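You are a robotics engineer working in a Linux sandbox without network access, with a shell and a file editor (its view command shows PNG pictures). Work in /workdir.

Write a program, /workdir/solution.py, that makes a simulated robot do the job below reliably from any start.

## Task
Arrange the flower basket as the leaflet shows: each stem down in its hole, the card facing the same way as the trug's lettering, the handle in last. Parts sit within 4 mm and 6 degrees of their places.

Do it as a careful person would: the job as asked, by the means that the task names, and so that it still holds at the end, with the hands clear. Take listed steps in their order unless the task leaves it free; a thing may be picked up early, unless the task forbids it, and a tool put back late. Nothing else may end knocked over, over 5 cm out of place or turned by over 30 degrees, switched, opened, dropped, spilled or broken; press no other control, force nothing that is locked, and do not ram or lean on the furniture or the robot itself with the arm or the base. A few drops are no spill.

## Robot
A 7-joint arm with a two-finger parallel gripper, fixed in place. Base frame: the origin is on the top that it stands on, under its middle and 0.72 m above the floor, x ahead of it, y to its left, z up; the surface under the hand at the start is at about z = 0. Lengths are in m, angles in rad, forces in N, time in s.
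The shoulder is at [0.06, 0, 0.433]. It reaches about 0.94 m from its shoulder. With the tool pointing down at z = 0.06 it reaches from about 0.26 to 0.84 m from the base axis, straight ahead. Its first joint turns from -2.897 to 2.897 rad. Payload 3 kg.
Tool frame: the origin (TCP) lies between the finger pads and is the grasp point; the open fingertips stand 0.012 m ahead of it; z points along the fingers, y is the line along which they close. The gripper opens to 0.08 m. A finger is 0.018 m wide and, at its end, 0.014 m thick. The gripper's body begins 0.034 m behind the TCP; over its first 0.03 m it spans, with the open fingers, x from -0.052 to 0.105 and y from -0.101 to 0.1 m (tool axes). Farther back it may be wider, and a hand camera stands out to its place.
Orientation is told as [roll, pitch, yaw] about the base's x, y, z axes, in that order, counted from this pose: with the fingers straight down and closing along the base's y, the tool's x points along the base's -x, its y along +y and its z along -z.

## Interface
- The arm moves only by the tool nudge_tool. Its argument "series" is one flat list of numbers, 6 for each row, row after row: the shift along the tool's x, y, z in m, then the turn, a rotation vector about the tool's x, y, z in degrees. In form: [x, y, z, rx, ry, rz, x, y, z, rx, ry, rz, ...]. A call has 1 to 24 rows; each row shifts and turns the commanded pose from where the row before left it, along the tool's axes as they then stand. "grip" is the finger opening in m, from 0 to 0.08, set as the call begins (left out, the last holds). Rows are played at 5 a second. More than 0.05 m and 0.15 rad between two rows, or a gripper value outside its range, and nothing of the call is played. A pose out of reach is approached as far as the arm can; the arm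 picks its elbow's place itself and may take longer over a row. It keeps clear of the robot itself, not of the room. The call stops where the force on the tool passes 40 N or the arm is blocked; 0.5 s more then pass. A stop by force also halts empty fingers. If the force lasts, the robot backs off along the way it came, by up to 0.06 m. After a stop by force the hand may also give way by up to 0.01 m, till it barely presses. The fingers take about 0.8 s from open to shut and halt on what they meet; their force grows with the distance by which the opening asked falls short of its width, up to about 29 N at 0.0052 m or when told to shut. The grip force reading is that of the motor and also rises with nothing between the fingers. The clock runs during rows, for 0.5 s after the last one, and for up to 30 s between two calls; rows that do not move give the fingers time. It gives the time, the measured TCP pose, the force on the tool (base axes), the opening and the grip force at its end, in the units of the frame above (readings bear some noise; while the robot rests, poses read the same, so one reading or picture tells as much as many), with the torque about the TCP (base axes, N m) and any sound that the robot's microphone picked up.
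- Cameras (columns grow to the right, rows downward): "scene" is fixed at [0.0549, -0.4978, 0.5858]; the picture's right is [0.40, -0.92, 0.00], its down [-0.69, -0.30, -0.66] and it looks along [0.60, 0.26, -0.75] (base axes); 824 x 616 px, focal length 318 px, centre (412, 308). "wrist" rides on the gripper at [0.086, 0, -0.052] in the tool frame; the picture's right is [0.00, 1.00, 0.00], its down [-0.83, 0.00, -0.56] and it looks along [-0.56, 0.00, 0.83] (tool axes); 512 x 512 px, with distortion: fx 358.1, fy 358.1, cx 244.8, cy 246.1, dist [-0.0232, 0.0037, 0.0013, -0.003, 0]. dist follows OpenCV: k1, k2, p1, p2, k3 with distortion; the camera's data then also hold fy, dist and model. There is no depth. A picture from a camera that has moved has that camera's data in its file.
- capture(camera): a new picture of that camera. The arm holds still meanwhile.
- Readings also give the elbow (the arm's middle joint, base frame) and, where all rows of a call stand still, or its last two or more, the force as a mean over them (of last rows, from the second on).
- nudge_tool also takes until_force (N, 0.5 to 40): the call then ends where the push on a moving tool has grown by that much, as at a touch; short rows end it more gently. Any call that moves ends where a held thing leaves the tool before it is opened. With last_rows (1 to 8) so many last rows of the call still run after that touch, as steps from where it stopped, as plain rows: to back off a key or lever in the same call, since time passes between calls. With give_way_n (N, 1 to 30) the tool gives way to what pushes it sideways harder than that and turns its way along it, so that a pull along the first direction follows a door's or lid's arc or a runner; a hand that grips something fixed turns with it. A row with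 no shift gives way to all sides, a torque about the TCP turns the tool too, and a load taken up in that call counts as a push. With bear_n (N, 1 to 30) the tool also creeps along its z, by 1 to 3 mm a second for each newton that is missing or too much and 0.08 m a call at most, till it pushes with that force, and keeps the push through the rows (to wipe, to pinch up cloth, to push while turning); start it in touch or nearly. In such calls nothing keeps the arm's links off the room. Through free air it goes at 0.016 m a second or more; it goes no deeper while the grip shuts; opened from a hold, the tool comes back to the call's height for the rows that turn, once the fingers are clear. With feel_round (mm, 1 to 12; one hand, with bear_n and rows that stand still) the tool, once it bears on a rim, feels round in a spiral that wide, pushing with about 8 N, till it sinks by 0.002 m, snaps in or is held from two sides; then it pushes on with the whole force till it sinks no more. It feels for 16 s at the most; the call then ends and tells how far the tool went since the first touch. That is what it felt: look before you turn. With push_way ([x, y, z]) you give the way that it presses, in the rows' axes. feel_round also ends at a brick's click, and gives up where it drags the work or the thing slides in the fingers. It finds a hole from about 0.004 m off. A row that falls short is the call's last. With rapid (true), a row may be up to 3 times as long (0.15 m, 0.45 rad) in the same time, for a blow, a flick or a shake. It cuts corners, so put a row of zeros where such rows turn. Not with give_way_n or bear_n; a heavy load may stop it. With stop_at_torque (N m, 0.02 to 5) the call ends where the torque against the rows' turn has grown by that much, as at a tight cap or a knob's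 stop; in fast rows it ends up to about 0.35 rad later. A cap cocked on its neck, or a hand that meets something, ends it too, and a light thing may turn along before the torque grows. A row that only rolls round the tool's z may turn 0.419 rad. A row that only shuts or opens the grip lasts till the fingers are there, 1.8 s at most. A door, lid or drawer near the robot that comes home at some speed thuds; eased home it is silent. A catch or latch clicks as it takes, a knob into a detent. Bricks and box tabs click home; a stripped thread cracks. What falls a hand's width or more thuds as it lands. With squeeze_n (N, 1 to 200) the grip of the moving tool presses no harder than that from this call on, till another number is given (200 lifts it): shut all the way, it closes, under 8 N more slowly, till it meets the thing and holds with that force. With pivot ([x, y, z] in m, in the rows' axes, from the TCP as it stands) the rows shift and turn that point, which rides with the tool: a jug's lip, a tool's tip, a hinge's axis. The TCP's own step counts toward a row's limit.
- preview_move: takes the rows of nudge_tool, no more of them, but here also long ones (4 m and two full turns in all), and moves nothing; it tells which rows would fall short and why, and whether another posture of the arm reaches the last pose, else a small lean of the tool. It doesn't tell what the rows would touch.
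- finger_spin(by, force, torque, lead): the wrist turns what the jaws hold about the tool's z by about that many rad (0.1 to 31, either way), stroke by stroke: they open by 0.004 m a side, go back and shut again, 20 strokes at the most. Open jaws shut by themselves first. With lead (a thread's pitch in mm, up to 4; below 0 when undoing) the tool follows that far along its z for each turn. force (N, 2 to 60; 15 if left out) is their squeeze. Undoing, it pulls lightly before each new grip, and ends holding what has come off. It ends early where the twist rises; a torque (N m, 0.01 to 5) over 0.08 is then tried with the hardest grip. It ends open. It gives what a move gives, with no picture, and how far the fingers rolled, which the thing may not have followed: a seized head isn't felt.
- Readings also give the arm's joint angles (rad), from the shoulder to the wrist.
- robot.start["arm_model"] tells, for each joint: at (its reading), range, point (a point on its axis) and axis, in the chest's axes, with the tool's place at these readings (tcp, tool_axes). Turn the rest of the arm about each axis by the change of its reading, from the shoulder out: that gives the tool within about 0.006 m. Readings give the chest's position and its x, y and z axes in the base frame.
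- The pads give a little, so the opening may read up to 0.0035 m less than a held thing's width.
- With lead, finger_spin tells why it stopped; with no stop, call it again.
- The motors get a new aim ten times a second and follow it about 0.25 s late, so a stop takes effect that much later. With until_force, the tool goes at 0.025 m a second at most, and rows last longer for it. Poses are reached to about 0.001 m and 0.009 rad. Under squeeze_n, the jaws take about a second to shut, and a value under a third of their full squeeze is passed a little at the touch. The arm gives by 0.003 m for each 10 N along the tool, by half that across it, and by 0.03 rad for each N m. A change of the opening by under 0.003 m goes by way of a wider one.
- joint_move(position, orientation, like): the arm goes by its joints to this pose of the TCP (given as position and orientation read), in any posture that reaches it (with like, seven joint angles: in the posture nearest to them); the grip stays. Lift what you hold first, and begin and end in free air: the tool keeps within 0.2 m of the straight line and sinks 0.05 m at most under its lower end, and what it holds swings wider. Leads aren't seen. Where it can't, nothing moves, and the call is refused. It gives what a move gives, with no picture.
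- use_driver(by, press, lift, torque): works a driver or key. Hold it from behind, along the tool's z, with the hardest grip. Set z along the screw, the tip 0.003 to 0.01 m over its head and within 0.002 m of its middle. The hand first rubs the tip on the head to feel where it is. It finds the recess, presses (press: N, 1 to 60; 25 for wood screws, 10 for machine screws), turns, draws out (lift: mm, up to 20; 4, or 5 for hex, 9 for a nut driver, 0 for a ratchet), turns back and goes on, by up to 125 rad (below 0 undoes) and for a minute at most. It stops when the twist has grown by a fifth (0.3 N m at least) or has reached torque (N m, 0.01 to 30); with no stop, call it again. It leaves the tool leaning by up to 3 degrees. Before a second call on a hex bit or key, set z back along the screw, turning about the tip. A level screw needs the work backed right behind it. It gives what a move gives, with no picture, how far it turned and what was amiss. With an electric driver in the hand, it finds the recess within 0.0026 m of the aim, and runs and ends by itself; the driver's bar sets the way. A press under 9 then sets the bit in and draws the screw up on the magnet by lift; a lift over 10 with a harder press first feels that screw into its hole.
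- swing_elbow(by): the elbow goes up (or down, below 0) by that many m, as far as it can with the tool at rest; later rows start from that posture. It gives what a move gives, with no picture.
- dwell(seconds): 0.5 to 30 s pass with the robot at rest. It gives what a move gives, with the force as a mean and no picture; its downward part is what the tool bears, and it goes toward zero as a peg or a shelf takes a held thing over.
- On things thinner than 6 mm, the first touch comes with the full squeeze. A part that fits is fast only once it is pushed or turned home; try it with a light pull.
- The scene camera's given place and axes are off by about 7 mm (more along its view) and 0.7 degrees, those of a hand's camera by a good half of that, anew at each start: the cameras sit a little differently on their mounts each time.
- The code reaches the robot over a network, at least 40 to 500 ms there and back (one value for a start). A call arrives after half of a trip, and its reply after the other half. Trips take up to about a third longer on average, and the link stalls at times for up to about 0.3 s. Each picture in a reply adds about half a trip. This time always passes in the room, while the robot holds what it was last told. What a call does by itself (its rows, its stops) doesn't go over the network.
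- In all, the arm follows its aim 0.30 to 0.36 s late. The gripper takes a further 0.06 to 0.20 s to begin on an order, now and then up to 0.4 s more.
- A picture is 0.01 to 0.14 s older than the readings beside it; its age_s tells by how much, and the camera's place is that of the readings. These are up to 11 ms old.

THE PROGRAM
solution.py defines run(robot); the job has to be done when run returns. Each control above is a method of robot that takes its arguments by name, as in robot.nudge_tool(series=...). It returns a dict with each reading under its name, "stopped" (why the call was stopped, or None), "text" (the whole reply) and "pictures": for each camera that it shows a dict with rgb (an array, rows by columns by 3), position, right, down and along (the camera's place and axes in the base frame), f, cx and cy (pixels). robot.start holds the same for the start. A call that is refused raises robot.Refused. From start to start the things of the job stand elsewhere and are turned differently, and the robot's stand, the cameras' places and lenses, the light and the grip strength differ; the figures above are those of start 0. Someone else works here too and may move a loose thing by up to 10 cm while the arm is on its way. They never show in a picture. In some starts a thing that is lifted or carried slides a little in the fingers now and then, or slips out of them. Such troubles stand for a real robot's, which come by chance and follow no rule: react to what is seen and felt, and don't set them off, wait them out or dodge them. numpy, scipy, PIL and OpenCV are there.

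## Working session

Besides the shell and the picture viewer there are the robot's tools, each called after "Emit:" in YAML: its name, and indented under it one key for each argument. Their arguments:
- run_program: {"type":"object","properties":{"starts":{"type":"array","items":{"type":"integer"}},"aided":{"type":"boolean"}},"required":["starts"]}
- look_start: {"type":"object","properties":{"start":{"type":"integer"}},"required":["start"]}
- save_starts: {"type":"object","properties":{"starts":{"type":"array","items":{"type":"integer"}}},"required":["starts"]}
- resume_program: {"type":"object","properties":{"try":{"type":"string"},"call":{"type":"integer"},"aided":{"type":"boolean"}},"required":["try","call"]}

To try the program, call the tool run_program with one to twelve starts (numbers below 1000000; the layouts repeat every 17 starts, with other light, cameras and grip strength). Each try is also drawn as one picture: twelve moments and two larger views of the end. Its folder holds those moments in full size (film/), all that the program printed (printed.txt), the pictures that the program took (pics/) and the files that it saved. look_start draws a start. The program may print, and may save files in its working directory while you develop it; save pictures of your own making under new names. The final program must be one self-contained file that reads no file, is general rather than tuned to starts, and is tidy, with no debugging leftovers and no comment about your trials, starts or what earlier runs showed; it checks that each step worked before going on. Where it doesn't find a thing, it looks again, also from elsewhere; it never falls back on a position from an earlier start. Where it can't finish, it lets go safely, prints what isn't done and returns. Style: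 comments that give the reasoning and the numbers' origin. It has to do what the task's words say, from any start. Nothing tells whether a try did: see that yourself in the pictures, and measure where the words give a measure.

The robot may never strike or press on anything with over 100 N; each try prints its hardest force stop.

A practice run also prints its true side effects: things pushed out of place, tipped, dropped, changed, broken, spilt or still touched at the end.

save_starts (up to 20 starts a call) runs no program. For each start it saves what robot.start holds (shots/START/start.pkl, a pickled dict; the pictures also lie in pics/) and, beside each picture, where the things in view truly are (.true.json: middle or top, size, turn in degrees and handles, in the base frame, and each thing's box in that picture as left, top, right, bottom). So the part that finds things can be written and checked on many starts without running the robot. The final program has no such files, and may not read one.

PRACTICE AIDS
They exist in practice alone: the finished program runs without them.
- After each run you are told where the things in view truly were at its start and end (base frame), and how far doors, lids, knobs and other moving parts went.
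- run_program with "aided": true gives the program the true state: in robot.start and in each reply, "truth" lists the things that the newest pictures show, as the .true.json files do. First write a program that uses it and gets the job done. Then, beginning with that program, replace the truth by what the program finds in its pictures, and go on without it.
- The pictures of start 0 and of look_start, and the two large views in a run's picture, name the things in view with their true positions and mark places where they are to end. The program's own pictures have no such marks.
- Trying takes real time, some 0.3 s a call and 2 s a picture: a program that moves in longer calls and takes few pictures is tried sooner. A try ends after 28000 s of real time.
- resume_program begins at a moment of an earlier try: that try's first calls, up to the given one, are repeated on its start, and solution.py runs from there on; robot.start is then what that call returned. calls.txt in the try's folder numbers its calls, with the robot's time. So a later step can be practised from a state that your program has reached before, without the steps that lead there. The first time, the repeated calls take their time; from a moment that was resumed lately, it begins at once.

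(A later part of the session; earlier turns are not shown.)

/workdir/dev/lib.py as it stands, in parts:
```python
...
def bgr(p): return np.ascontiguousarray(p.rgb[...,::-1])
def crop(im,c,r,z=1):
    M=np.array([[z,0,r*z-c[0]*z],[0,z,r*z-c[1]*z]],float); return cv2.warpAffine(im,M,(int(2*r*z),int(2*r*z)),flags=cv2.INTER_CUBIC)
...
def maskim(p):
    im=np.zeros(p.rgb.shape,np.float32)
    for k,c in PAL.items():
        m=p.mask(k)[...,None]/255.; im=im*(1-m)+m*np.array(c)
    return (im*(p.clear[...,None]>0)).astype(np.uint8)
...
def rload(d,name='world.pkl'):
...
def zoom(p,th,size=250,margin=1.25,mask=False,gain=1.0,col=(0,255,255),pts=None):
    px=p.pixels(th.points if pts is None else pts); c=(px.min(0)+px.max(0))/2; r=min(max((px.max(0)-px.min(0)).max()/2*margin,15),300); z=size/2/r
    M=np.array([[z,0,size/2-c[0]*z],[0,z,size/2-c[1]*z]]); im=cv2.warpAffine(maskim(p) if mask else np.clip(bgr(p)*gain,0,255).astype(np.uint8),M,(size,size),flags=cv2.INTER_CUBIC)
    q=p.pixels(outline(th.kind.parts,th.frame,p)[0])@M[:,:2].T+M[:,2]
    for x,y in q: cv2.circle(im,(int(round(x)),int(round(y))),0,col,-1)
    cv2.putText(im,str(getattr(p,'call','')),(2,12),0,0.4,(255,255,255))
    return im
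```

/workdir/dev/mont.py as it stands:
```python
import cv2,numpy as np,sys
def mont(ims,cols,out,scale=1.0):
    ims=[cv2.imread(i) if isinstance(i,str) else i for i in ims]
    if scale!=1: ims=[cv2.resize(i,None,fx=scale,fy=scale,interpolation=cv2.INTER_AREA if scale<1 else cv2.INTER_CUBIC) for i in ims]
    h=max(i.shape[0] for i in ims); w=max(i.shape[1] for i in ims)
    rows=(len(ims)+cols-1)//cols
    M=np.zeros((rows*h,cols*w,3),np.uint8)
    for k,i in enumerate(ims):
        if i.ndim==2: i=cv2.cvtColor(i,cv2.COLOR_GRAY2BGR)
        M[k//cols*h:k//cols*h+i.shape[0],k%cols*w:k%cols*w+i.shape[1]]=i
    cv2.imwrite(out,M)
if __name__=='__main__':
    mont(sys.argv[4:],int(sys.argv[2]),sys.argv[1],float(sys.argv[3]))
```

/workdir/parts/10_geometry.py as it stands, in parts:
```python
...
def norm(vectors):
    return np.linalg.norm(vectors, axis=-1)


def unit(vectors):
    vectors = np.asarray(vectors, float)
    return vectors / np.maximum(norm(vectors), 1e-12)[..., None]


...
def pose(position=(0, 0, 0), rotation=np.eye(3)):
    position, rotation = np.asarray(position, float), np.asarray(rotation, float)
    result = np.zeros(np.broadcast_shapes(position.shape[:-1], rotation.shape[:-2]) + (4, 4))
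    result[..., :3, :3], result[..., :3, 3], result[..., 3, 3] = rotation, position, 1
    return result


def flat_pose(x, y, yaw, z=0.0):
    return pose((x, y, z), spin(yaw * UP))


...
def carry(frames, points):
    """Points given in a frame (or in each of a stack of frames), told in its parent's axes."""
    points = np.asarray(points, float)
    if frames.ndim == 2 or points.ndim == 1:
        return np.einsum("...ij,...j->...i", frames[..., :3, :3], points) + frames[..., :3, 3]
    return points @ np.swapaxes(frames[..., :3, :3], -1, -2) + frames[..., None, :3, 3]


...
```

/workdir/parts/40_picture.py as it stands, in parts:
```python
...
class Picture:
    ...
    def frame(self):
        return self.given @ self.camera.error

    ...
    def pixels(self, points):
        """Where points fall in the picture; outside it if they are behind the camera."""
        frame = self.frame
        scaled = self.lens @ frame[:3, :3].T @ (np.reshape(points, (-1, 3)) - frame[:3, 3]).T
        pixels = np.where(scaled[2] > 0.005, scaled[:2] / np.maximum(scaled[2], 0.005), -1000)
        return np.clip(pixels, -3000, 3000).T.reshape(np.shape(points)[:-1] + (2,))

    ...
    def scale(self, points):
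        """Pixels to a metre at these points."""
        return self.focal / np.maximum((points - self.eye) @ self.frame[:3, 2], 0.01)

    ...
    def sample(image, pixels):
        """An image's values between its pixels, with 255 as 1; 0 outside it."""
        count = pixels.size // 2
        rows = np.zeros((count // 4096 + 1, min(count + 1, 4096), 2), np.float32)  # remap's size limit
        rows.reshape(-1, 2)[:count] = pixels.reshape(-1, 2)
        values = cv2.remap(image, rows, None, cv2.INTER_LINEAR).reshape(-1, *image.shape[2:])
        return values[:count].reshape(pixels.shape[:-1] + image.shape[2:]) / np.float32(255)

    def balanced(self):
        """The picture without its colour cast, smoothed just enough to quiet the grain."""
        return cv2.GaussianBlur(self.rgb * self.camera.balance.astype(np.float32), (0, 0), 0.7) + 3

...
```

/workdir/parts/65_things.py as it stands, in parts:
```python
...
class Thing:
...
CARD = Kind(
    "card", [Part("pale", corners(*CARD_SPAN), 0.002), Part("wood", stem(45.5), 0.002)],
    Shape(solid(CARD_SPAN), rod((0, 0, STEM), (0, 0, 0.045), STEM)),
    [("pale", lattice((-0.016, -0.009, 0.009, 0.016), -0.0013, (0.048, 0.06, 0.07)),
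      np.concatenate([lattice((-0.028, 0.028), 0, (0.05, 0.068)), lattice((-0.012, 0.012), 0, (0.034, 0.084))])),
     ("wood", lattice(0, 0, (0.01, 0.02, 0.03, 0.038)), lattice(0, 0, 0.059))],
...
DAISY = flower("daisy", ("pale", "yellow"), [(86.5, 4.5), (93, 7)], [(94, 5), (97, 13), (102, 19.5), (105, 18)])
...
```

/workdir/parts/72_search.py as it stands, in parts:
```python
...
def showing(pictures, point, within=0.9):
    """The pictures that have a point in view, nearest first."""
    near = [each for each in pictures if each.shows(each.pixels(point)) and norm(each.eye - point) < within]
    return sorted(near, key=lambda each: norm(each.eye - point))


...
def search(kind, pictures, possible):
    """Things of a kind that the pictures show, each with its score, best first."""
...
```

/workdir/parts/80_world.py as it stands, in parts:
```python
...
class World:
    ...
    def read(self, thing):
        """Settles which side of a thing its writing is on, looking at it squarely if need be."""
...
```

Emit:
run_program:
  starts: [0,1,2,3,4,5,6,7,8,9,10,12]
  aided: true

```text
start 0: the program ran to its end; ended at 182 s after 85 calls; force stops 0; side effects: none; picture: runs/011_start0/film.png
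truly, at the start (base frame, m): blue wooden trug middle [0.238, -0.425, 0.025], turned 6.0 degrees; green foam brick middle [0.205, -0.728, 0.037], turned -72.0 degrees; red chenille rose middle [0.465, -0.087, 0.01], turned -11.0 degrees; red chenille rose middle [0.356, -0.046, 0.023], turned 171.0 degrees; pink chenille rose middle [0.152, -0.256, 0.009], turned -171.0 degrees; pink chenille rose middle [0.431, -0.47, 0.015], turned -39.0 degrees; white chenille daisy middle [0.218, -0.119, 0.02], turned -5.0 degrees; white chenille daisy middle [0.415, -0.268, 0.012], turned -25.0 degrees; chenille lavender sprig middle [0.383, -0.094, 0.081], turned -90.0 degrees; chenille lavender sprig middle [0.382, -0.195, 0.081], turned -90.0 degrees; chenille sunflower middle [0.401, 0.038, 0.015], turned -99.0 degrees; greeting card pick middle [0.279, -0.703, 0.045], turned -72.0 degrees; cane handle middle [0.324, -0.688, 0.109], turned -72.0 degrees; basket leaflet middle [0.568, -0.34, 0.133], turned -90.0 degrees
truly, at the end (base frame, m): blue wooden trug middle [0.238, -0.425, 0.025], turned 6.0 degrees; green foam brick middle [0.205, -0.728, 0.037], turned -72.0 degrees; red chenille rose middle [0.465, -0.087, 0.01], turned -11.0 degrees; red chenille rose middle [0.356, -0.046, 0.023], turned 171.0 degrees; pink chenille rose middle [0.152, -0.256, 0.009], turned -171.0 degrees; pink chenille rose middle [0.431, -0.47, 0.015], turned -39.0 degrees; white chenille daisy middle [0.218, -0.119, 0.02], turned -5.0 degrees; white chenille daisy middle [0.415, -0.268, 0.012], turned -25.0 degrees; chenille lavender sprig middle [0.383, -0.094, 0.081], turned -90.0 degrees; chenille lavender sprig middle [0.382, -0.195, 0.081], turned -90.0 degrees; chenille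 sunflower middle [0.401, 0.038, 0.015], turned -99.0 degrees; greeting card pick middle [0.279, -0.703, 0.045], turned -72.0 degrees; cane handle middle [0.324, -0.688, 0.109], turned -72.0 degrees; basket leaflet middle [0.568, -0.34, 0.133], turned -90.0 degrees; handle board middle [0.257, -0.71, 0.018], turned -72.0 degrees
16 0 33

start 1: the program ran to its end; ended at 301 s after 117 calls; force stops 0; side effects: none; picture: runs/011_start1/film.png
truly, at the start (base frame, m): blue wooden trug middle [0.363, 0.003, 0.025], turned -51.0 degrees; green foam brick middle [0.619, -0.2, 0.037], turned 107.0 degrees; red chenille rose middle [0.196, 0.021, 0.015], turned -34.0 degrees; red chenille rose middle [0.317, 0.316, 0.01], turned 13.0 degrees; pink chenille rose middle [0.301, -0.043, 0.015], turned 89.0 degrees; pink chenille rose middle [0.206, 0.442, 0.015], turned -111.0 degrees; white chenille daisy middle [0.39, 0.206, 0.012], turned -170.0 degrees; white chenille daisy middle [0.203, 0.114, 0.016], turned -50.0 degrees; chenille lavender sprig middle [0.196, 0.346, 0.081], turned -45.0 degrees; chenille lavender sprig middle [0.266, 0.273, 0.081], turned -45.0 degrees; chenille sunflower middle [0.124, 0.398, 0.019], turned -156.0 degrees; greeting card pick middle [0.688, -0.155, 0.045], turned -74.0 degrees; cane handle middle [0.733, -0.142, 0.109], turned -74.0 degrees; flower board middle [0.179, 0.257, 0.017], turned -45.0 degrees; basket leaflet middle [0.5, 0.302, 0.133], turned -45.0 degrees
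truly, at the end (base frame, m): blue wooden trug middle [0.363, 0.003, 0.025], turned -51.0 degrees; green foam brick middle [0.619, -0.2, 0.037], turned 107.0 degrees; red chenille rose middle [0.317, 0.316, 0.01], turned 13.0 degrees; white chenille daisy middle [0.39, 0.206, 0.012], turned -170.0 degrees; chenille lavender sprig middle [0.266, 0.273, 0.081], turned -45.0 degrees; greeting card pick middle [0.688, -0.155, 0.045], turned -74.0 degrees; cane handle middle [0.733, -0.142, 0.109], turned -74.0 degrees
15 0 40

start 2: the program ran to its end; ended at 390 s after 169 calls; force stops 0; side effects: none; picture: runs/011_start2/film.png
truly, at the start (base frame, m): blue wooden trug middle [0.33, 0.143, 0.025], turned -87.0 degrees; green foam brick middle [0.263, -0.148, 0.037], turned -94.0 degrees; red chenille rose middle [0.431, 0.48, 0.015], turned 149.0 degrees; red chenille rose middle [0.43, 0.172, 0.015], turned -48.0 degrees; pink chenille rose middle [0.315, 0.683, 0.036], turned 37.0 degrees; pink chenille rose middle [0.437, 0.382, 0.015], turned -174.0 degrees; white chenille daisy middle [0.283, 0.649, 0.011], turned 178.0 degrees; white chenille daisy middle [0.193, 0.16, 0.012], turned 171.0 degrees; chenille lavender sprig middle [0.378, 0.499, 0.081], turned -92.0 degrees; chenille lavender sprig middle [0.374, 0.398, 0.081], turned -92.0 degrees; chenille sunflower middle [0.398, 0.567, 0.019], turned 123.0 degrees; greeting card pick middle [0.341, -0.154, 0.045], turned -94.0 degrees; cane handle middle [0.388, -0.157, 0.109], turned -94.0 degrees; handle board middle [0.318, -0.152, 0.018], turned -94.0 degrees; basket leaflet middle [0.568, 0.26, 0.133], turned -90.0 degrees
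truly, at the end (base frame, m): blue wooden trug middle [0.33, 0.143, 0.025], turned -87.0 degrees; green foam brick middle [0.263, -0.148, 0.037], turned -94.0 degrees; red chenille rose middle [0.431, 0.48, 0.015], turned 149.0 degrees; red chenille rose middle [0.43, 0.172, 0.015], turned -48.0 degrees; pink chenille rose middle [0.315, 0.683, 0.036], turned 37.0 degrees; pink chenille rose middle [0.437, 0.382, 0.015], turned -174.0 degrees; white chenille daisy middle [0.283, 0.649, 0.011], turned 178.0 degrees; white chenille daisy middle [0.193, 0.16, 0.012], turned 171.0 degrees; chenille lavender sprig middle [0.378, 0.499, 0.081], turned -92.0 degrees; chenille lavender sprig middle [0.374, 0.398, 0.081], turned -92.0 degrees; chenille sunflower middle [0.398, 0.567, 0.019], turned 123.0 degrees; greeting card pick middle [0.341, -0.154, 0.045], turned -94.0 degrees; cane handle middle [0.388, -0.157, 0.109], turned -94.0 degrees; basket leaflet middle [0.568, 0.26, 0.133], turned -90.0 degrees; handle board middle [0.318, -0.152, 0.018], turned -94.0 degrees
15 0 58

start 3: the program ran to its end; ended at 193 s after 79 calls; force stops 0; side effects: none; picture: runs/011_start3/film.png
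truly, at the start (base frame, m): blue wooden trug middle [0.225, 0.383, 0.025], turned 1.0 degrees; green foam brick middle [0.281, -0.063, 0.037], turned 115.0 degrees; red chenille rose middle [0.254, 0.49, 0.015], turned 53.0 degrees; red chenille rose middle [0.141, 0.818, 0.015], turned 175.0 degrees; pink chenille rose middle [0.394, 0.478, 0.015], turned 128.0 degrees; pink chenille rose middle [0.194, 0.711, 0.023], turned 66.0 degrees; white chenille daisy middle [0.168, 0.474, 0.012], turned -136.0 degrees; white chenille daisy middle [0.175, 0.292, 0.017], turned 15.0 degrees; chenille lavender sprig middle [0.388, 0.707, 0.081], turned -91.0 degrees; chenille lavender sprig middle [0.384, 0.606, 0.081], turned -91.0 degrees; chenille sunflower middle [0.205, 0.573, 0.019], turned -25.0 degrees; greeting card pick middle [0.329, 0.019, 0.045], turned -71.0 degrees; cane handle middle [0.373, 0.034, 0.109], turned -71.0 degrees
truly, at the end (base frame, m): blue wooden trug middle [0.225, 0.383, 0.025], turned 1.0 degrees; green foam brick middle [0.281, -0.063, 0.037], turned 115.0 degrees; red chenille rose middle [0.254, 0.49, 0.015], turned 53.0 degrees; red chenille rose middle [0.141, 0.818, 0.015], turned 175.0 degrees; pink chenille rose middle [0.394, 0.478, 0.015], turned 128.0 degrees; pink chenille rose middle [0.194, 0.711, 0.023], turned 66.0 degrees; white chenille daisy middle [0.168, 0.474, 0.012], turned -136.0 degrees; white chenille daisy middle [0.175, 0.292, 0.017], turned 15.0 degrees; chenille lavender sprig middle [0.388, 0.707, 0.081], turned -91.0 degrees; chenille lavender sprig middle [0.384, 0.606, 0.081], turned -91.0 degrees; chenille sunflower middle [0.205, 0.573, 0.019], turned -25.0 degrees; greeting card pick middle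 [0.329, 0.019, 0.045], turned -71.0 degrees; cane handle middle [0.373, 0.034, 0.109], turned -71.0 degrees; basket leaflet middle [0.556, 0.41, 0.133], turned -87.0 degrees; handle board middle [0.307, 0.011, 0.018], turned -71.0 degrees
16 0 32

start 4: the program ran to its end; ended at 148 s after 69 calls; force stops 0; side effects: none; picture: runs/011_start4/film.png
truly, at the start (base frame, m): blue wooden trug middle [0.554, -0.09, 0.025], turned -54.0 degrees; green foam brick middle [0.703, -0.426, 0.037], turned -29.0 degrees; red chenille rose middle [0.308, -0.069, 0.015], turned -68.0 degrees; red chenille rose middle [0.47, 0.124, 0.015], turned 155.0 degrees; pink chenille rose middle [0.222, -0.002, 0.01], turned 55.0 degrees; pink chenille rose middle [0.538, 0.081, 0.015], turned -144.0 degrees; white chenille daisy middle [0.327, 0.086, 0.02], turned -125.0 degrees; white chenille daisy middle [0.376, 0.254, 0.012], turned -172.0 degrees; chenille lavender sprig middle [0.337, 0.204, 0.081], turned -45.0 degrees; chenille lavender sprig middle [0.408, 0.132, 0.081], turned -45.0 degrees; chenille sunflower middle [0.372, -0.167, 0.015], turned 102.0 degrees; greeting card pick middle [0.74, -0.357, 0.045], turned -29.0 degrees; cane handle middle [0.763, -0.316, 0.109], turned -29.0 degrees; basket leaflet middle [0.642, 0.161, 0.133], turned -45.0 degrees; flower board middle [0.32, 0.115, 0.017], turned -45.0 degrees
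truly, at the end (base frame, m): blue wooden trug middle [0.554, -0.09, 0.025], turned -54.0 degrees; green foam brick middle [0.703, -0.426, 0.037], turned -29.0 degrees; red chenille rose middle [0.308, -0.069, 0.015], turned -68.0 degrees; red chenille rose middle [0.47, 0.124, 0.015], turned 155.0 degrees; pink chenille rose middle [0.222, -0.002, 0.01], turned 55.0 degrees; pink chenille rose middle [0.538, 0.081, 0.015], turned -144.0 degrees; white chenille daisy middle [0.327, 0.086, 0.02], turned -125.0 degrees; white chenille daisy middle [0.376, 0.254, 0.012], turned -172.0 degrees; chenille lavender sprig middle [0.337, 0.204, 0.081], turned -45.0 degrees; chenille lavender sprig middle [0.408, 0.132, 0.081], turned -45.0 degrees; chenille sunflower middle [0.372, -0.167, 0.015], turned 102.0 degrees; greeting card pick middle [0.74, -0.357, 0.045], turned -29.0 degrees; cane handle middle [0.763, -0.316, 0.109], turned -29.0 degrees; flower board middle [0.32, 0.115, 0.017], turned -45.0 degrees; basket leaflet middle [0.642, 0.161, 0.133], turned -45.0 degrees
16 0 26

start 5: the program ran to its end; ended at 217 s after 96 calls; force stops 0; side effects: none; picture: runs/011_start5/film.png
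truly, at the start (base frame, m): blue wooden trug middle [0.12, 0.366, 0.025], turned 175.0 degrees; green foam brick middle [0.279, 0.043, 0.037], turned -71.0 degrees; red chenille rose middle [0.259, 0.546, 0.023], turned -180.0 degrees; red chenille rose middle [0.195, 0.286, 0.015], turned 40.0 degrees; pink chenille rose middle [0.352, 0.458, 0.015], turned 44.0 degrees; pink chenille rose middle [0.322, 0.282, 0.015], turned -68.0 degrees; white chenille daisy middle [0.198, 0.711, 0.015], turned -148.0 degrees; white chenille daisy middle [0.167, 0.594, 0.016], turned -113.0 degrees; chenille lavender sprig middle [0.377, 0.657, 0.081], turned -98.0 degrees; chenille lavender sprig middle [0.362, 0.557, 0.081], turned -98.0 degrees; chenille sunflower middle [0.416, 0.743, 0.019], turned -82.0 degrees; greeting card pick middle [0.353, 0.068, 0.045], turned -71.0 degrees; cane handle middle [0.397, 0.084, 0.109], turned -71.0 degrees; handle board middle [0.331, 0.061, 0.018], turned -71.0 degrees; basket leaflet middle [0.565, 0.473, 0.133], turned -87.0 degrees
truly, at the end (base frame, m): blue wooden trug middle [0.12, 0.366, 0.025], turned 175.0 degrees; green foam brick middle [0.279, 0.043, 0.037], turned -71.0 degrees; red chenille rose middle [0.259, 0.546, 0.023], turned -180.0 degrees; red chenille rose middle [0.195, 0.286, 0.015], turned 40.0 degrees; pink chenille rose middle [0.352, 0.458, 0.015], turned 44.0 degrees; pink chenille rose middle [0.322, 0.282, 0.015], turned -68.0 degrees; white chenille daisy middle [0.198, 0.711, 0.015], turned -148.0 degrees; white chenille daisy middle [0.167, 0.594, 0.016], turned -113.0 degrees; chenille lavender sprig middle [0.377, 0.657, 0.081], turned -98.0 degrees; chenille lavender sprig middle [0.362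, 0.557, 0.081], turned -98.0 degrees; chenille sunflower middle [0.416, 0.743, 0.019], turned -82.0 degrees; greeting card pick middle [0.353, 0.068, 0.045], turned -71.0 degrees; cane handle middle [0.397, 0.084, 0.109], turned -71.0 degrees; basket leaflet middle [0.565, 0.473, 0.133], turned -87.0 degrees; flower board middle [0.296, 0.616, 0.017], turned -98.0 degrees; handle board middle [0.331, 0.061, 0.018], turned -71.0 degrees
16 0 38

start 6: the program ran to its end; ended at 286 s after 145 calls; force stops 0; side effects: none; picture: runs/011_start6/film.png
truly, at the start (base frame, m): blue wooden trug middle [0.388, -0.034, 0.025], turned -139.0 degrees; green foam brick middle [0.462, -0.111, 0.029], turned 54.0 degrees; red chenille rose middle [0.484, 0.255, 0.015], turned -25.0 degrees; red chenille rose middle [0.542, 0.317, 0.015], turned -85.0 degrees; pink chenille rose middle [0.458, 0.155, 0.023], turned 53.0 degrees; pink chenille rose middle [0.341, 0.057, 0.015], turned 45.0 degrees; white chenille daisy middle [0.713, 0.35, 0.012], turned -122.0 degrees; white chenille daisy middle [0.758, 0.288, 0.016], turned 103.0 degrees; chenille lavender sprig middle [0.727, 0.152, 0.081], turned -137.0 degrees; chenille lavender sprig middle [0.651, 0.085, 0.081], turned -137.0 degrees; chenille sunflower middle [0.556, 0.029, 0.015], turned 86.0 degrees; greeting card pick middle [0.121, -0.236, 0.045], turned -136.0 degrees; cane handle middle [0.154, -0.27, 0.109], turned -136.0 degrees
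truly, at the end (base frame, m): blue wooden trug middle [0.388, -0.034, 0.025], turned -139.0 degrees; green foam brick middle [0.462, -0.111, 0.029], turned 54.0 degrees; red chenille rose middle [0.484, 0.255, 0.015], turned -25.0 degrees; red chenille rose middle [0.542, 0.317, 0.015], turned -85.0 degrees; pink chenille rose middle [0.458, 0.155, 0.023], turned 53.0 degrees; pink chenille rose middle [0.341, 0.057, 0.015], turned 45.0 degrees; white chenille daisy middle [0.713, 0.35, 0.012], turned -122.0 degrees; white chenille daisy middle [0.758, 0.288, 0.016], turned 103.0 degrees; chenille lavender sprig middle [0.727, 0.152, 0.081], turned -137.0 degrees; chenille lavender sprig middle [0.651, 0.085, 0.081], turned -137.0 degrees; chenille sunflower middle [0.556, 0.029, 0.015], turned 86.0 degrees; greeting card pick middle [0.121, -0.236, 0.045], turned -136.0 degrees; cane handle middle [0.154, -0.27, 0.109], turned -136.0 degrees
15 0 53

start 7: the program ran to its end; ended at 178 s after 79 calls; force stops 0; side effects: none; picture: runs/011_start7/film.png
truly, at the start (base frame, m): blue wooden trug middle [0.392, 0.15, 0.025], turned 78.0 degrees; green foam brick middle [0.271, -0.216, 0.037], turned 65.0 degrees; red chenille rose middle [0.248, 0.536, 0.023], turned -1.0 degrees; red chenille rose middle [0.163, 0.524, 0.015], turned 40.0 degrees; pink chenille rose middle [0.212, 0.339, 0.015], turned 49.0 degrees; pink chenille rose middle [0.183, 0.134, 0.015], turned -42.0 degrees; white chenille daisy middle [0.195, 0.414, 0.011], turned -51.0 degrees; white chenille daisy middle [0.264, 0.193, 0.012], turned -30.0 degrees; chenille lavender sprig middle [0.408, 0.535, 0.081], turned -86.0 degrees; chenille lavender sprig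 middle [0.413, 0.434, 0.081], turned -86.0 degrees; chenille sunflower middle [0.293, 0.442, 0.036], turned -54.0 degrees; greeting card pick middle [0.352, -0.18, 0.045], turned -104.0 degrees; cane handle middle [0.398, -0.191, 0.109], turned -104.0 degrees; basket leaflet middle [0.568, 0.26, 0.133], turned -90.0 degrees
truly, at the end (base frame, m): blue wooden trug middle [0.392, 0.15, 0.025], turned 78.0 degrees; green foam brick middle [0.271, -0.216, 0.037], turned 65.0 degrees; red chenille rose middle [0.248, 0.536, 0.023], turned -1.0 degrees; red chenille rose middle [0.163, 0.524, 0.015], turned 40.0 degrees; pink chenille rose middle [0.212, 0.339, 0.015], turned 49.0 degrees; pink chenille rose middle [0.183, 0.134, 0.015], turned -42.0 degrees; white chenille daisy middle [0.195, 0.414, 0.011], turned -51.0 degrees; white chenille daisy middle [0.264, 0.193, 0.012], turned -30.0 degrees; chenille lavender sprig middle [0.408, 0.535, 0.081], turned -86.0 degrees; chenille lavender sprig middle [0.413, 0.434, 0.081], turned -86.0 degrees; chenille sunflower middle [0.293, 0.442, 0.036], turned -54.0 degrees; greeting card pick middle [0.352, -0.18, 0.045], turned -104.0 degrees; cane handle middle [0.398, -0.191, 0.109], turned -104.0 degrees; basket leaflet middle [0.568, 0.26, 0.133], turned -90.0 degrees; flower board middle [0.336, 0.48, 0.017], turned -86.0 degrees
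16 0 30

start 8: the program ran to its end; ended at 216 s after 100 calls; force stops 0; side effects: none; picture: runs/011_start8/film.png
truly, at the start (base frame, m): blue wooden trug middle [0.355, 0.256, 0.025], turned -83.0 degrees; green foam brick middle [0.349, -0.098, 0.037], turned 92.0 degrees; red chenille rose middle [0.148, 0.636, 0.015], turned -1.0 degrees; red chenille rose middle [0.36, 0.73, 0.015], turned 119.0 degrees; pink chenille rose middle [0.214, 0.717, 0.015], turned -129.0 degrees; pink chenille rose middle [0.201, 0.388, 0.015], turned 102.0 degrees; white chenille daisy middle [0.35, 0.583, 0.06], turned 6.0 degrees; white chenille daisy middle [0.225, 0.314, 0.012], turned 160.0 degrees; chenille lavender sprig middle [0.385, 0.607, 0.08], turned -90.0 degrees; chenille lavender sprig middle [0.382, 0.505, 0.081], turned -90.0 degrees; chenille sunflower middle [0.417, 0.436, 0.03], turned -90.0 degrees; greeting card pick middle [0.425, -0.085, 0.045], turned -102.0 degrees; cane handle middle [0.471, -0.095, 0.109], turned -102.0 degrees; basket leaflet middle [0.573, 0.35, 0.133], turned -91.0 degrees; flower board middle [0.308, 0.555, 0.017], turned -90.0 degrees
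truly, at the end (base frame, m): blue wooden trug middle [0.355, 0.256, 0.025], turned -83.0 degrees; green foam brick middle [0.349, -0.098, 0.037], turned 92.0 degrees; red chenille rose middle [0.148, 0.636, 0.015], turned -1.0 degrees; red chenille rose middle [0.36, 0.73, 0.015], turned 119.0 degrees; pink chenille rose middle [0.214, 0.717, 0.015], turned -129.0 degrees; pink chenille rose middle [0.201, 0.388, 0.015], turned 102.0 degrees; white chenille daisy middle [0.35, 0.583, 0.06], turned 6.0 degrees; white chenille daisy middle [0.225, 0.314, 0.012], turned 160.0 degrees; chenille lavender sprig middle [0.385, 0.607, 0.08], turned -90.0 degrees; chenille lavender sprig middle [0.382, 0.505, 0.081], turned -90.0 degrees; chenille sunflower middle [0.417, 0.436, 0.03], turned -90.0 degrees; greeting card pick middle [0.425, -0.085, 0.045], turned -102.0 degrees; cane handle middle [0.471, -0.095, 0.109], turned -102.0 degrees; flower board middle [0.308, 0.555, 0.017], turned -90.0 degrees; folded lilac baby t-shirt middle [0.117, 0.959, 0.03], turned -89.0 degrees; folded lilac baby t-shirt middle [0.121, 0.963, 0.01], turned -91.0 degrees
16 0 38

start 9: the program ran to its end; ended at 324 s after 136 calls; force stops 0; side effects: none; picture: runs/011_start9/film.png
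truly, at the start (base frame, m): blue wooden trug middle [0.373, 0.046, 0.025], turned -132.0 degrees; green foam brick middle [0.139, -0.245, 0.037], turned 33.0 degrees; red chenille rose middle [0.576, 0.115, 0.023], turned -169.0 degrees; red chenille rose middle [0.33, 0.238, 0.015], turned 178.0 degrees; pink chenille rose middle [0.769, 0.32, 0.023], turned -112.0 degrees; pink chenille rose middle [0.508, 0.268, 0.044], turned 39.0 degrees; white chenille daisy middle [0.781, 0.179, 0.012], turned 34.0 degrees; white chenille daisy middle [0.523, 0.389, 0.016], turned -135.0 degrees; chenille lavender sprig middle [0.699, 0.252, 0.081], turned -134.0 degrees; chenille lavender sprig middle [0.628, 0.181, 0.081], turned -134.0 degrees; chenille sunflower middle [0.345, 0.309, 0.015], turned 125.0 degrees; greeting card pick middle [0.214, -0.275, 0.045], turned -147.0 degrees; cane handle middle [0.239, -0.315, 0.109], turned -147.0 degrees; basket leaflet middle [0.612, -0.114, 0.133], turned -135.0 degrees; handle board middle [0.201, -0.256, 0.018], turned -147.0 degrees
truly, at the end (base frame, m): blue wooden trug middle [0.373, 0.046, 0.025], turned -132.0 degrees; green foam brick middle [0.139, -0.245, 0.037], turned 33.0 degrees; red chenille rose middle [0.576, 0.115, 0.023], turned -169.0 degrees; red chenille rose middle [0.33, 0.238, 0.015], turned 178.0 degrees; pink chenille rose middle [0.769, 0.32, 0.023], turned -112.0 degrees; pink chenille rose middle [0.508, 0.268, 0.044], turned 39.0 degrees; white chenille daisy middle [0.781, 0.179, 0.012], turned 34.0 degrees; white chenille daisy middle [0.523, 0.389, 0.016], turned -135.0 degrees; chenille lavender sprig middle [0.699, 0.252, 0.081], turned -134.0 degrees; chenille lavender sprig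 middle [0.628, 0.181, 0.081], turned -134.0 degrees; chenille sunflower middle [0.345, 0.309, 0.015], turned 125.0 degrees; greeting card pick middle [0.214, -0.275, 0.045], turned -147.0 degrees; cane handle middle [0.239, -0.315, 0.109], turned -147.0 degrees; basket leaflet middle [0.612, -0.114, 0.133], turned -135.0 degrees; handle board middle [0.201, -0.256, 0.018], turned -147.0 degrees
15 0 52

start 10: the program ran to its end; ended at 151 s after 71 calls; force stops 0; side effects: none; picture: runs/011_start10/film.png
truly, at the start (base frame, m): blue wooden trug middle [0.502, 0.269, 0.025], turned -103.0 degrees; green foam brick middle [0.778, 0.284, 0.037], turned -12.0 degrees; red chenille rose middle [0.285, 0.424, 0.023], turned -1.0 degrees; red chenille rose middle [0.264, 0.371, 0.023], turned 27.0 degrees; pink chenille rose middle [0.386, 0.177, 0.015], turned 99.0 degrees; pink chenille rose middle [0.335, 0.389, 0.015], turned -146.0 degrees; white chenille daisy middle [0.267, 0.183, 0.012], turned 119.0 degrees; white chenille daisy middle [0.025, 0.27, 0.016], turned -86.0 degrees; chenille lavender sprig middle [0.094, 0.383, 0.081], turned 0.0 degrees; chenille lavender sprig middle [0.195, 0.382, 0.081], turned 0.0 degrees; chenille sunflower middle [-0.026, 0.339, 0.019], turned -151.0 degrees; greeting card pick middle [0.777, 0.376, 0.045], turned 13.0 degrees; cane handle middle [0.766, 0.422, 0.109], turned 13.0 degrees; basket leaflet middle [0.34, 0.568, 0.133], turned 0.0 degrees; flower board middle [0.145, 0.308, 0.017], turned 0.0 degrees
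truly, at the end (base frame, m): blue wooden trug middle [0.502, 0.269, 0.025], turned -103.0 degrees; green foam brick middle [0.778, 0.284, 0.037], turned -12.0 degrees; red chenille rose middle [0.285, 0.424, 0.023], turned -1.0 degrees; red chenille rose middle [0.264, 0.371, 0.023], turned 27.0 degrees; pink chenille rose middle [0.386, 0.177, 0.015], turned 99.0 degrees; pink chenille rose middle [0.335, 0.389, 0.015], turned -146.0 degrees; white chenille daisy middle [0.267, 0.183, 0.012], turned 119.0 degrees; white chenille daisy middle [0.025, 0.27, 0.016], turned -86.0 degrees; chenille lavender sprig middle [0.094, 0.383, 0.081], turned 0.0 degrees; chenille lavender sprig middle [0.195, 0.382, 0.081], turned 0.0 degrees; chenille sunflower middle [-0.026, 0.339, 0.019], turned -151.0 degrees; greeting card pick middle [0.777, 0.376, 0.045], turned 13.0 degrees; cane handle middle [0.766, 0.422, 0.109], turned 13.0 degrees; flower board middle [0.145, 0.308, 0.017], turned 0.0 degrees; basket leaflet middle [0.34, 0.568, 0.133], turned 0.0 degrees
16 0 29

start 12: the program ran to its end; ended at 382 s after 142 calls; force stops 0; side effects: none; picture: runs/011_start12/film.png
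truly, at the start (base frame, m): blue wooden trug middle [0.329, 0.039, 0.025], turned -90.0 degrees; green foam brick middle [0.439, -0.305, 0.029], turned 82.0 degrees; red chenille rose middle [0.367, 0.524, 0.023], turned 40.0 degrees; red chenille rose middle [0.425, 0.247, 0.015], turned 36.0 degrees; pink chenille rose middle [0.243, 0.525, 0.023], turned -1.0 degrees; pink chenille rose middle [0.212, 0.029, 0.015], turned 126.0 degrees; white chenille daisy middle [0.142, 0.481, 0.012], turned -63.0 degrees; white chenille daisy middle [0.184, 0.229, 0.016], turned -26.0 degrees; chenille lavender sprig middle [0.373, 0.416, 0.081], turned -91.0 degrees; chenille lavender sprig middle [0.37, 0.314, 0.081], turned -91.0 degrees; chenille sunflower middle [0.256, 0.45, 0.036], turned -56.0 degrees; greeting card pick middle [0.254, -0.272, 0.045], turned -79.0 degrees; cane handle middle [0.3, -0.263, 0.109], turned -79.0 degrees; flower board middle [0.297, 0.365, 0.017], turned -91.0 degrees; basket leaflet middle [0.554, 0.167, 0.133], turned -91.0 degrees
truly, at the end (base frame, m): blue wooden trug middle [0.329, 0.039, 0.025], turned -90.0 degrees; green foam brick middle [0.439, -0.305, 0.029], turned 82.0 degrees; red chenille rose middle [0.367, 0.524, 0.023], turned 40.0 degrees; red chenille rose middle [0.425, 0.247, 0.015], turned 36.0 degrees; pink chenille rose middle [0.243, 0.525, 0.023], turned -1.0 degrees; pink chenille rose middle [0.212, 0.029, 0.015], turned 126.0 degrees; white chenille daisy middle [0.142, 0.481, 0.012], turned -63.0 degrees; white chenille daisy middle [0.184, 0.229, 0.016], turned -26.0 degrees; chenille lavender sprig middle [0.373, 0.416, 0.081], turned -91.0 degrees; chenille lavender sprig middle [0.37, 0.314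, 0.081], turned -91.0 degrees; chenille sunflower middle [0.256, 0.45, 0.036], turned -56.0 degrees; greeting card pick middle [0.254, -0.272, 0.045], turned -79.0 degrees; cane handle middle [0.3, -0.263, 0.109], turned -79.0 degrees; blue tray middle [0.378, 0.76, 0.018], turned -90.0 degrees; folded lilac baby t-shirt middle [0.117, 0.759, 0.03], turned -89.0 degrees; folded lilac baby t-shirt middle [0.12, 0.763, 0.01], turned -91.0 degrees
15 0 48
```

```bash
cd /workdir; cat > dev/fin.py <<'E'
import sys,re,glob,numpy as np
for d in sorted(glob.glob('/workdir/runs/%s_start*'%sys.argv[1]),key=lambda d:int(d.split('start')[1])):
    L=open(d+'/log.txt').read().split('\n'); out=d.split('start')[1]+':'; names=[]
    for l in L:
        if 'FINAL' in l:
            n=re.search(r'<([a-z ]+?) \[',l).group(1); names.append(n); m=re.search(r'err\[(.*?)\] dtilt(-?\d+)',l)
            if not m: out+=' FALSE '+n; continue
            e=np.array(m.group(1).split(),float)
            if (np.linalg.norm(e)>2.2 or abs(int(m.group(2)))>3) and n!='leaflet' or np.linalg.norm(e)>12: out+=' %s%s/%s'%(n,np.round(e).astype(int),m.group(2))
        if ' cpu ' in l: out+=' '+l
    for n,c in dict(trug=1,brick=1,card=1,handle=1,sunflower=1,daisy=2,lavender=2,**{'red rose':2,'pink rose':2}).items():
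        if names.count(n)!=c: out+=' MISSING '+n
    print(out)
E
python3 dev/fin.py 011
```

```text
0: lavender[-17  -9   2]/17 [85|182|48] cpu 47.9 pics 33
1: red rose[-1  1 -1]/-4 [117|300|66] cpu 66.2 pics 40 MISSING daisy
2: [169|389|87] cpu 86.7 pics 58 MISSING card
3: card[ 0 -1 -8]/3 [79|192|50] cpu 49.7 pics 32
4: daisy[ 0  1 -2]/-2 lavender[ -4 -14  16]/16 [69|147|40] cpu 40.2 pics 26
5: lavender[ 0 -1  2]/1 [96|217|66] cpu 66 pics 38
6: [145|286|73] cpu 72.6 pics 53 MISSING card
7: pink rose[ 0 -1 -2]/1 [79|178|48] cpu 48.1 pics 30
8: card[-4  0 -1]/-0 [100|216|54] cpu 54.2 pics 38
9: lavender[ 2  0 13]/2 [136|324|78] cpu 77.6 pics 52 MISSING card
10: [71|151|42] cpu 41.6 pics 29
12: daisy[ 0  0 -3]/-5 lavender[ 0 -1  6]/-0 [142|381|95] cpu 94.5 pics 48 MISSING card
```

```bash
cd /workdir; for s in 2 6 9 12 3 8; do echo == $s; grep "confirm <card" runs/011_start$s/log.txt | head -3| cut -c1-150; done; echo; grep "daisy" runs/011_start1/log.txt | cut -c1-150;  for s in 0 4 9 12; do grep "confirm <lav" runs/011_start$s/log.txt | cut -c1-150; done; grep -c REFUSED runs/011*/log.txt | tr '\n' ' '
cat > tmp/a.py <<'E'
exec(open('/workdir/dev/lib.py').read())
ims=[]
for s in (2,6,9,12,3,8):
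    pics,W=rload('011_start%d'%s); t=[t for t in W['truth'] if 'card' in t['name']][0]
    th=Thing(CARD,flat_pose(*t['centre'][:2],np.radians(t['yaw']),0.008))
    L=[p for p in showing(pics,th.anchor,0.38) if p.call<45]; L=sorted(L,key=lambda p:unit(p.eye-th.anchor)[2])[:2]
    for p in (L+L)[:2]: ims+=[zoom(p,th,170,2.2),zoom(p,th,170,2.2,mask=True)]
mont(ims,8,'tmp/a.png')
E
python3 tmp/a.py
```

```text
== 2
[43|85|19] confirm <card [ 0.342 -0.153  0.06 ] z[-0.13 -0.03  0.99] err[ 0.7  1.1 14.9] dtilt6 dyaw-0.9> 2 0.588 0.122
[66|142|28] confirm <card [0.248 0.602 0.161] z[-0.04  0.99 -0.13] FALSE? dtilt95 dyaw-83.7> 2 0.283 0.119
[70|149|30] confirm <card [0.373 0.075 0.243] z[-0.88 -0.33  0.34] FALSE? dtilt68 dyaw-160.6> 2 0.18 0.0308
== 6
[32|55|15] confirm <card [ 0.088 -0.225  0.037] z[0.03 0.03 1.  ] err[-32.7  10.7  -7.6] dtilt0 dyaw86.2> 2 0.376 0.127
[48|83|21] confirm <card [ 0.235 -0.406  0.223] z[0.19 0.38 0.9 ] FALSE? dtilt23 dyaw-153.5> 2 0.0646 0.048
[57|104|24] confirm <card [0.807 0.492 0.179] z[ 0.2  -0.97  0.12] FALSE? dtilt81 dyaw146.9> 2 0.303 0.0702
== 9
[31|74|19] confirm <card [ 0.216 -0.288  0.067] z[-0.04  0.12  0.99] err[  1.9 -12.7  21.8] dtilt5 dyaw5.8> 2 0.557 0.0917
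[52|124|29] confirm <card [ 0.197 -0.397  0.235] z[-0.82 -0.55  0.17] FALSE? dtilt78 dyaw-91.3> 2 0.0612 0.0961
[54|127|29] confirm <card [ 0.222 -0.429  0.262] z[-0.83 -0.56  0.05] FALSE? dtilt85 dyaw-88.6> 2 0.183 0.151
== 12
[35|77|19] confirm <card [ 0.241 -0.282  0.061] z[-0.18  0.03  0.98] err[-12.7 -10.2  16.2] dtilt8 dyaw-3.5> 2 0.761 0.263
[59|138|28] confirm <card [0.199 0.268 0.191] z[-0.56 -0.82  0.09] FALSE? dtilt83 dyaw-136.6> 2 0.248 0.0652
[59|138|28] confirm <card [0.189 0.245 0.119] z[-0.45 -0.89 -0.09] FALSE? dtilt93 dyaw-128.8> 2 0.224 0.0996
== 3
[29|69|19] confirm <card [0.352 0.01  0.094] z[-0.26 -0.87 -0.41] FALSE? dtilt112 dyaw47.7> 2 0.55 0.163
[34|82|21] confirm <card [0.329 0.018 0.037] z[-0.06  0.05  1.  ] err[-0.1 -0.7 -7.8] dtilt3 dyaw-0.3> 2 0.665 0.433
== 8
[34|66|16] confirm <card [ 0.418 -0.085  0.064] z[-0.07  0.01  1.  ] err[-6.7  0.5 18.9] dtilt2 dyaw0.3> 2 0.791 0.306
[53|108|22] confirm <card [ 0.421 -0.085  0.044] z[-0.03  0.01  1.  ] err[-3.6 -0.2 -0.6] dtilt-0 dyaw-179.8> 2 0.797 0.596

[56|137|29] guesses daisy 0.724 0.394 0.287 0.216 0.179 0.132 0.12 0.115 0.102
[60|146|30] confirm <daisy [0.203 0.114 0.015] z[-0.75 -0.65  0.12] err[-0.3  0.2 -0.7] dtilt-1> 2 0.791 0.642
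[64|155|32] confirm <daisy [0.41  0.102 0.174] z[ 0.62 -0.22  0.75] FALSE? dtilt-38> 2 0.0279 0
[80|203|48] guesses daisy 0.727 0.202 0.179 0.161 0.14 0.133 0.12 0.115
[84|214|50] confirm <daisy [0.202 0.114 0.015] z[-0.75 -0.65  0.12] err[-0.6  0.1 -1.1] dtilt-1> 2 0.718 0.747
[117|300|66] guesses daisy 0.747 0.179 0.172 0.161 0.142 0.133 0.12 0.115
[117|300|66] FINAL <daisy [0.203 0.114 0.015] z[-0.75 -0.65  0.12] err[-0.3  0.2 -0.7] dtilt-1>
[68|141|38] confirm <lavender [ 0.366 -0.103  0.083] z[0.27 0.16 0.95] err[-17.  -9.   2.] dtilt17> 2 0.55 0.372
[70|146|41] confirm <lavender [ 0.382 -0.195  0.083] z[-0.02 -0.    1.  ] err[-0.4  0.4  1.8] dtilt0> 2 0.728 0.712
[69|147|39] confirm <lavender [0.404 0.118 0.097] z[-0.09 -0.29  0.95] err[ -4.3 -14.1  15.5] dtilt16> 2 0.729 0.486
[69|147|40] confirm <lavender [0.337 0.204 0.082] z[-0.02  0.01  1.  ] err[0.2 0.4 1.4] dtilt0> 3 0.734 0.698
[85|208|49] confirm <lavender [0.574 0.169 0.197] z[-0.35  0.04  0.94] FALSE? dtilt20> 2 0.0344 0.00332
[90|219|52] confirm <lavender [0.7   0.253 0.081] z[0.01 0.02 1.  ] err[0.6 0.5 0. ] dtilt0> 2 0.722 0.694
[90|219|53] confirm <lavender [0.643 0.219 0.112] z[-0.38 -0.91 -0.15] FALSE? dtilt98> 2 0.797 0.44
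[90|219|54] confirm <lavender [0.63  0.181 0.094] z[0.04 0.02 1.  ] err[ 1.7  0.5 12.8] dtilt2> 2 0.75 0.522
[75|181|42] confirm <lavender [0.373 0.415 0.087] z[-0.   -0.01  1.  ] err[-0.1 -1.2  5.9] dtilt-0> 2 0.789 0.527
[80|196|45] confirm <lavender [0.37  0.314 0.081] z[-0.02 -0.    1.  ] err[ 0.2 -0.1  0.5] dtilt0> 2 0.683 0.645
runs/011_start0/log.txt:0 runs/011_start1/log.txt:0 runs/011_start10/log.txt:0 runs/011_start12/log.txt:0 runs/011_start2/log.txt:0 runs/011_start3/log.txt:0 runs/011_start4/log.txt:0 runs/011_start5/log.txt:0 runs/011_start6/log.txt:0 runs/011_start7/log.txt:0 runs/011_start8/log.txt:0 runs/011_start9/log.txt:1 
```

View /workdir/tmp/a.png

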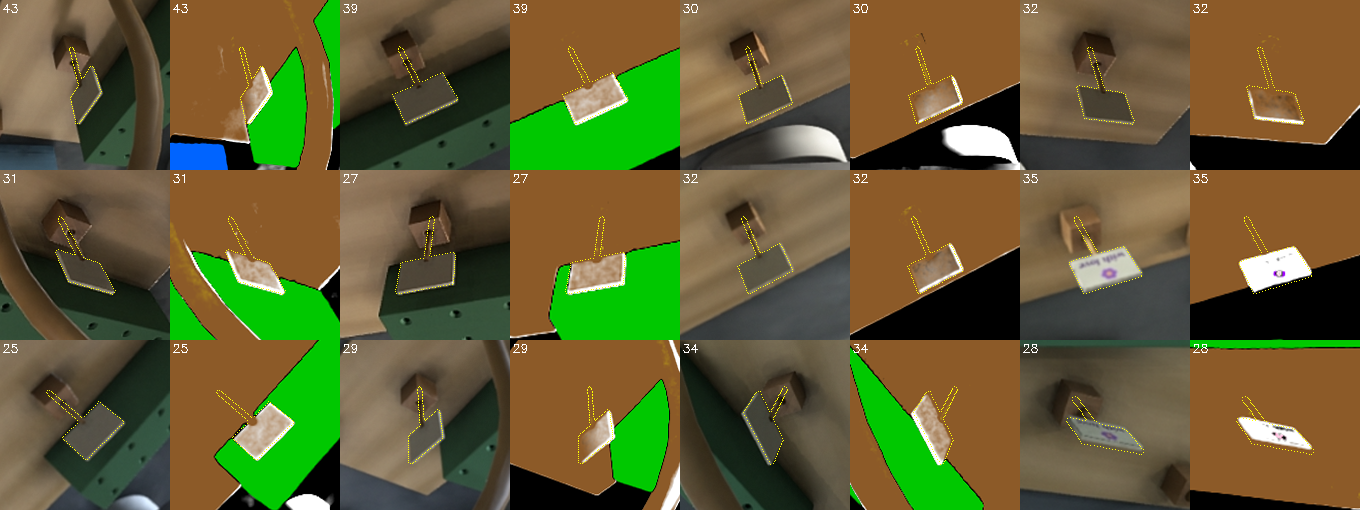

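```bash
cd /workdir; cat > tmp/a.py <<'E'
exec(open('/workdir/dev/lib.py').read())
ims=[]
pics,W=rload('011_start1'); c=np.array([0.39,0.206,0.012])
th=Thing(DAISY,pose(c))
for p in showing(pics,c,0.6)[:6]:
    q=p.pixels(c); r=0.09*p.scale(c)
    ims+=[crop(bgr(p),q,r,110/r)[:219,:219],crop(maskim(p),q,r,110/r)[:219,:219]]
mont(ims,6,'tmp/a.png')
# colour of the card's back and of the wood round it
for s in (2,6,9,12,3,8,0,1,4,5):
    pics,W=rload('011_start%d'%s); t=[t for t in W['truth'] if 'card' in t['name']][0]
    th=Thing(CARD,flat_pose(*t['centre'][:2],np.radians(t['yaw']),0.008)); out=str(s)
    for p in showing(pics,th.anchor,0.42)[:3]:
        d=unit(p.eye-th.anchor)@th.frame[:3,:3]
        if abs(d[1])<0.3: continue
        hsv=cv2.cvtColor(p.balanced(),cv2.COLOR_RGB2HSV)
        a=255*np.median(p.sample(hsv,p.pixels(carry(th.frame,CARD.marks[0][1]))),0); b=255*p.sample(hsv,p.pixels(carry(th.frame,CARD.marks[0][2]))); b=b[(b[:,0]<45)]
        out+=' | %s %d %.2f %d'%('back' if d[1]>0 else 'front',*a)+(' w %d %.2f %d'%tuple(np.median(b,0)) if len(b) else '')
    print(out)
E
python3 tmp/a.py
```

```text
2 | front 35 0.17 127 w 31 0.45 101 | back 33 0.30 83 w 31 0.46 65 | back 33 0.30 84 w 28 0.36 140
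6 | back 35 0.29 75 w 30 0.40 117
9 | back 34 0.30 80 w 30 0.46 70 | back 35 0.30 77 w 31 0.43 64
12 | front 36 0.13 215 w 31 0.45 135 | front 24 0.09 145 w 28 0.43 98
3
8 | front 32 0.23 135 w 30 0.46 112 | back 34 0.31 79 w 30 0.47 83 | front 32 0.23 148 w 30 0.46 118
0 | front 37 0.20 106 w 31 0.45 94 | front 37 0.20 124 w 32 0.45 104
1 | front 38 0.23 139 w 31 0.47 133 | front 39 0.24 114 w 31 0.47 110 | back 33 0.25 148 w 35 0.46 83
4 | front 36 0.22 113 w 32 0.45 103 | front 37 0.22 115 w 32 0.46 96
5 | back 35 0.28 115 w 30 0.41 148 | back 35 0.28 117 w 31 0.46 134
```

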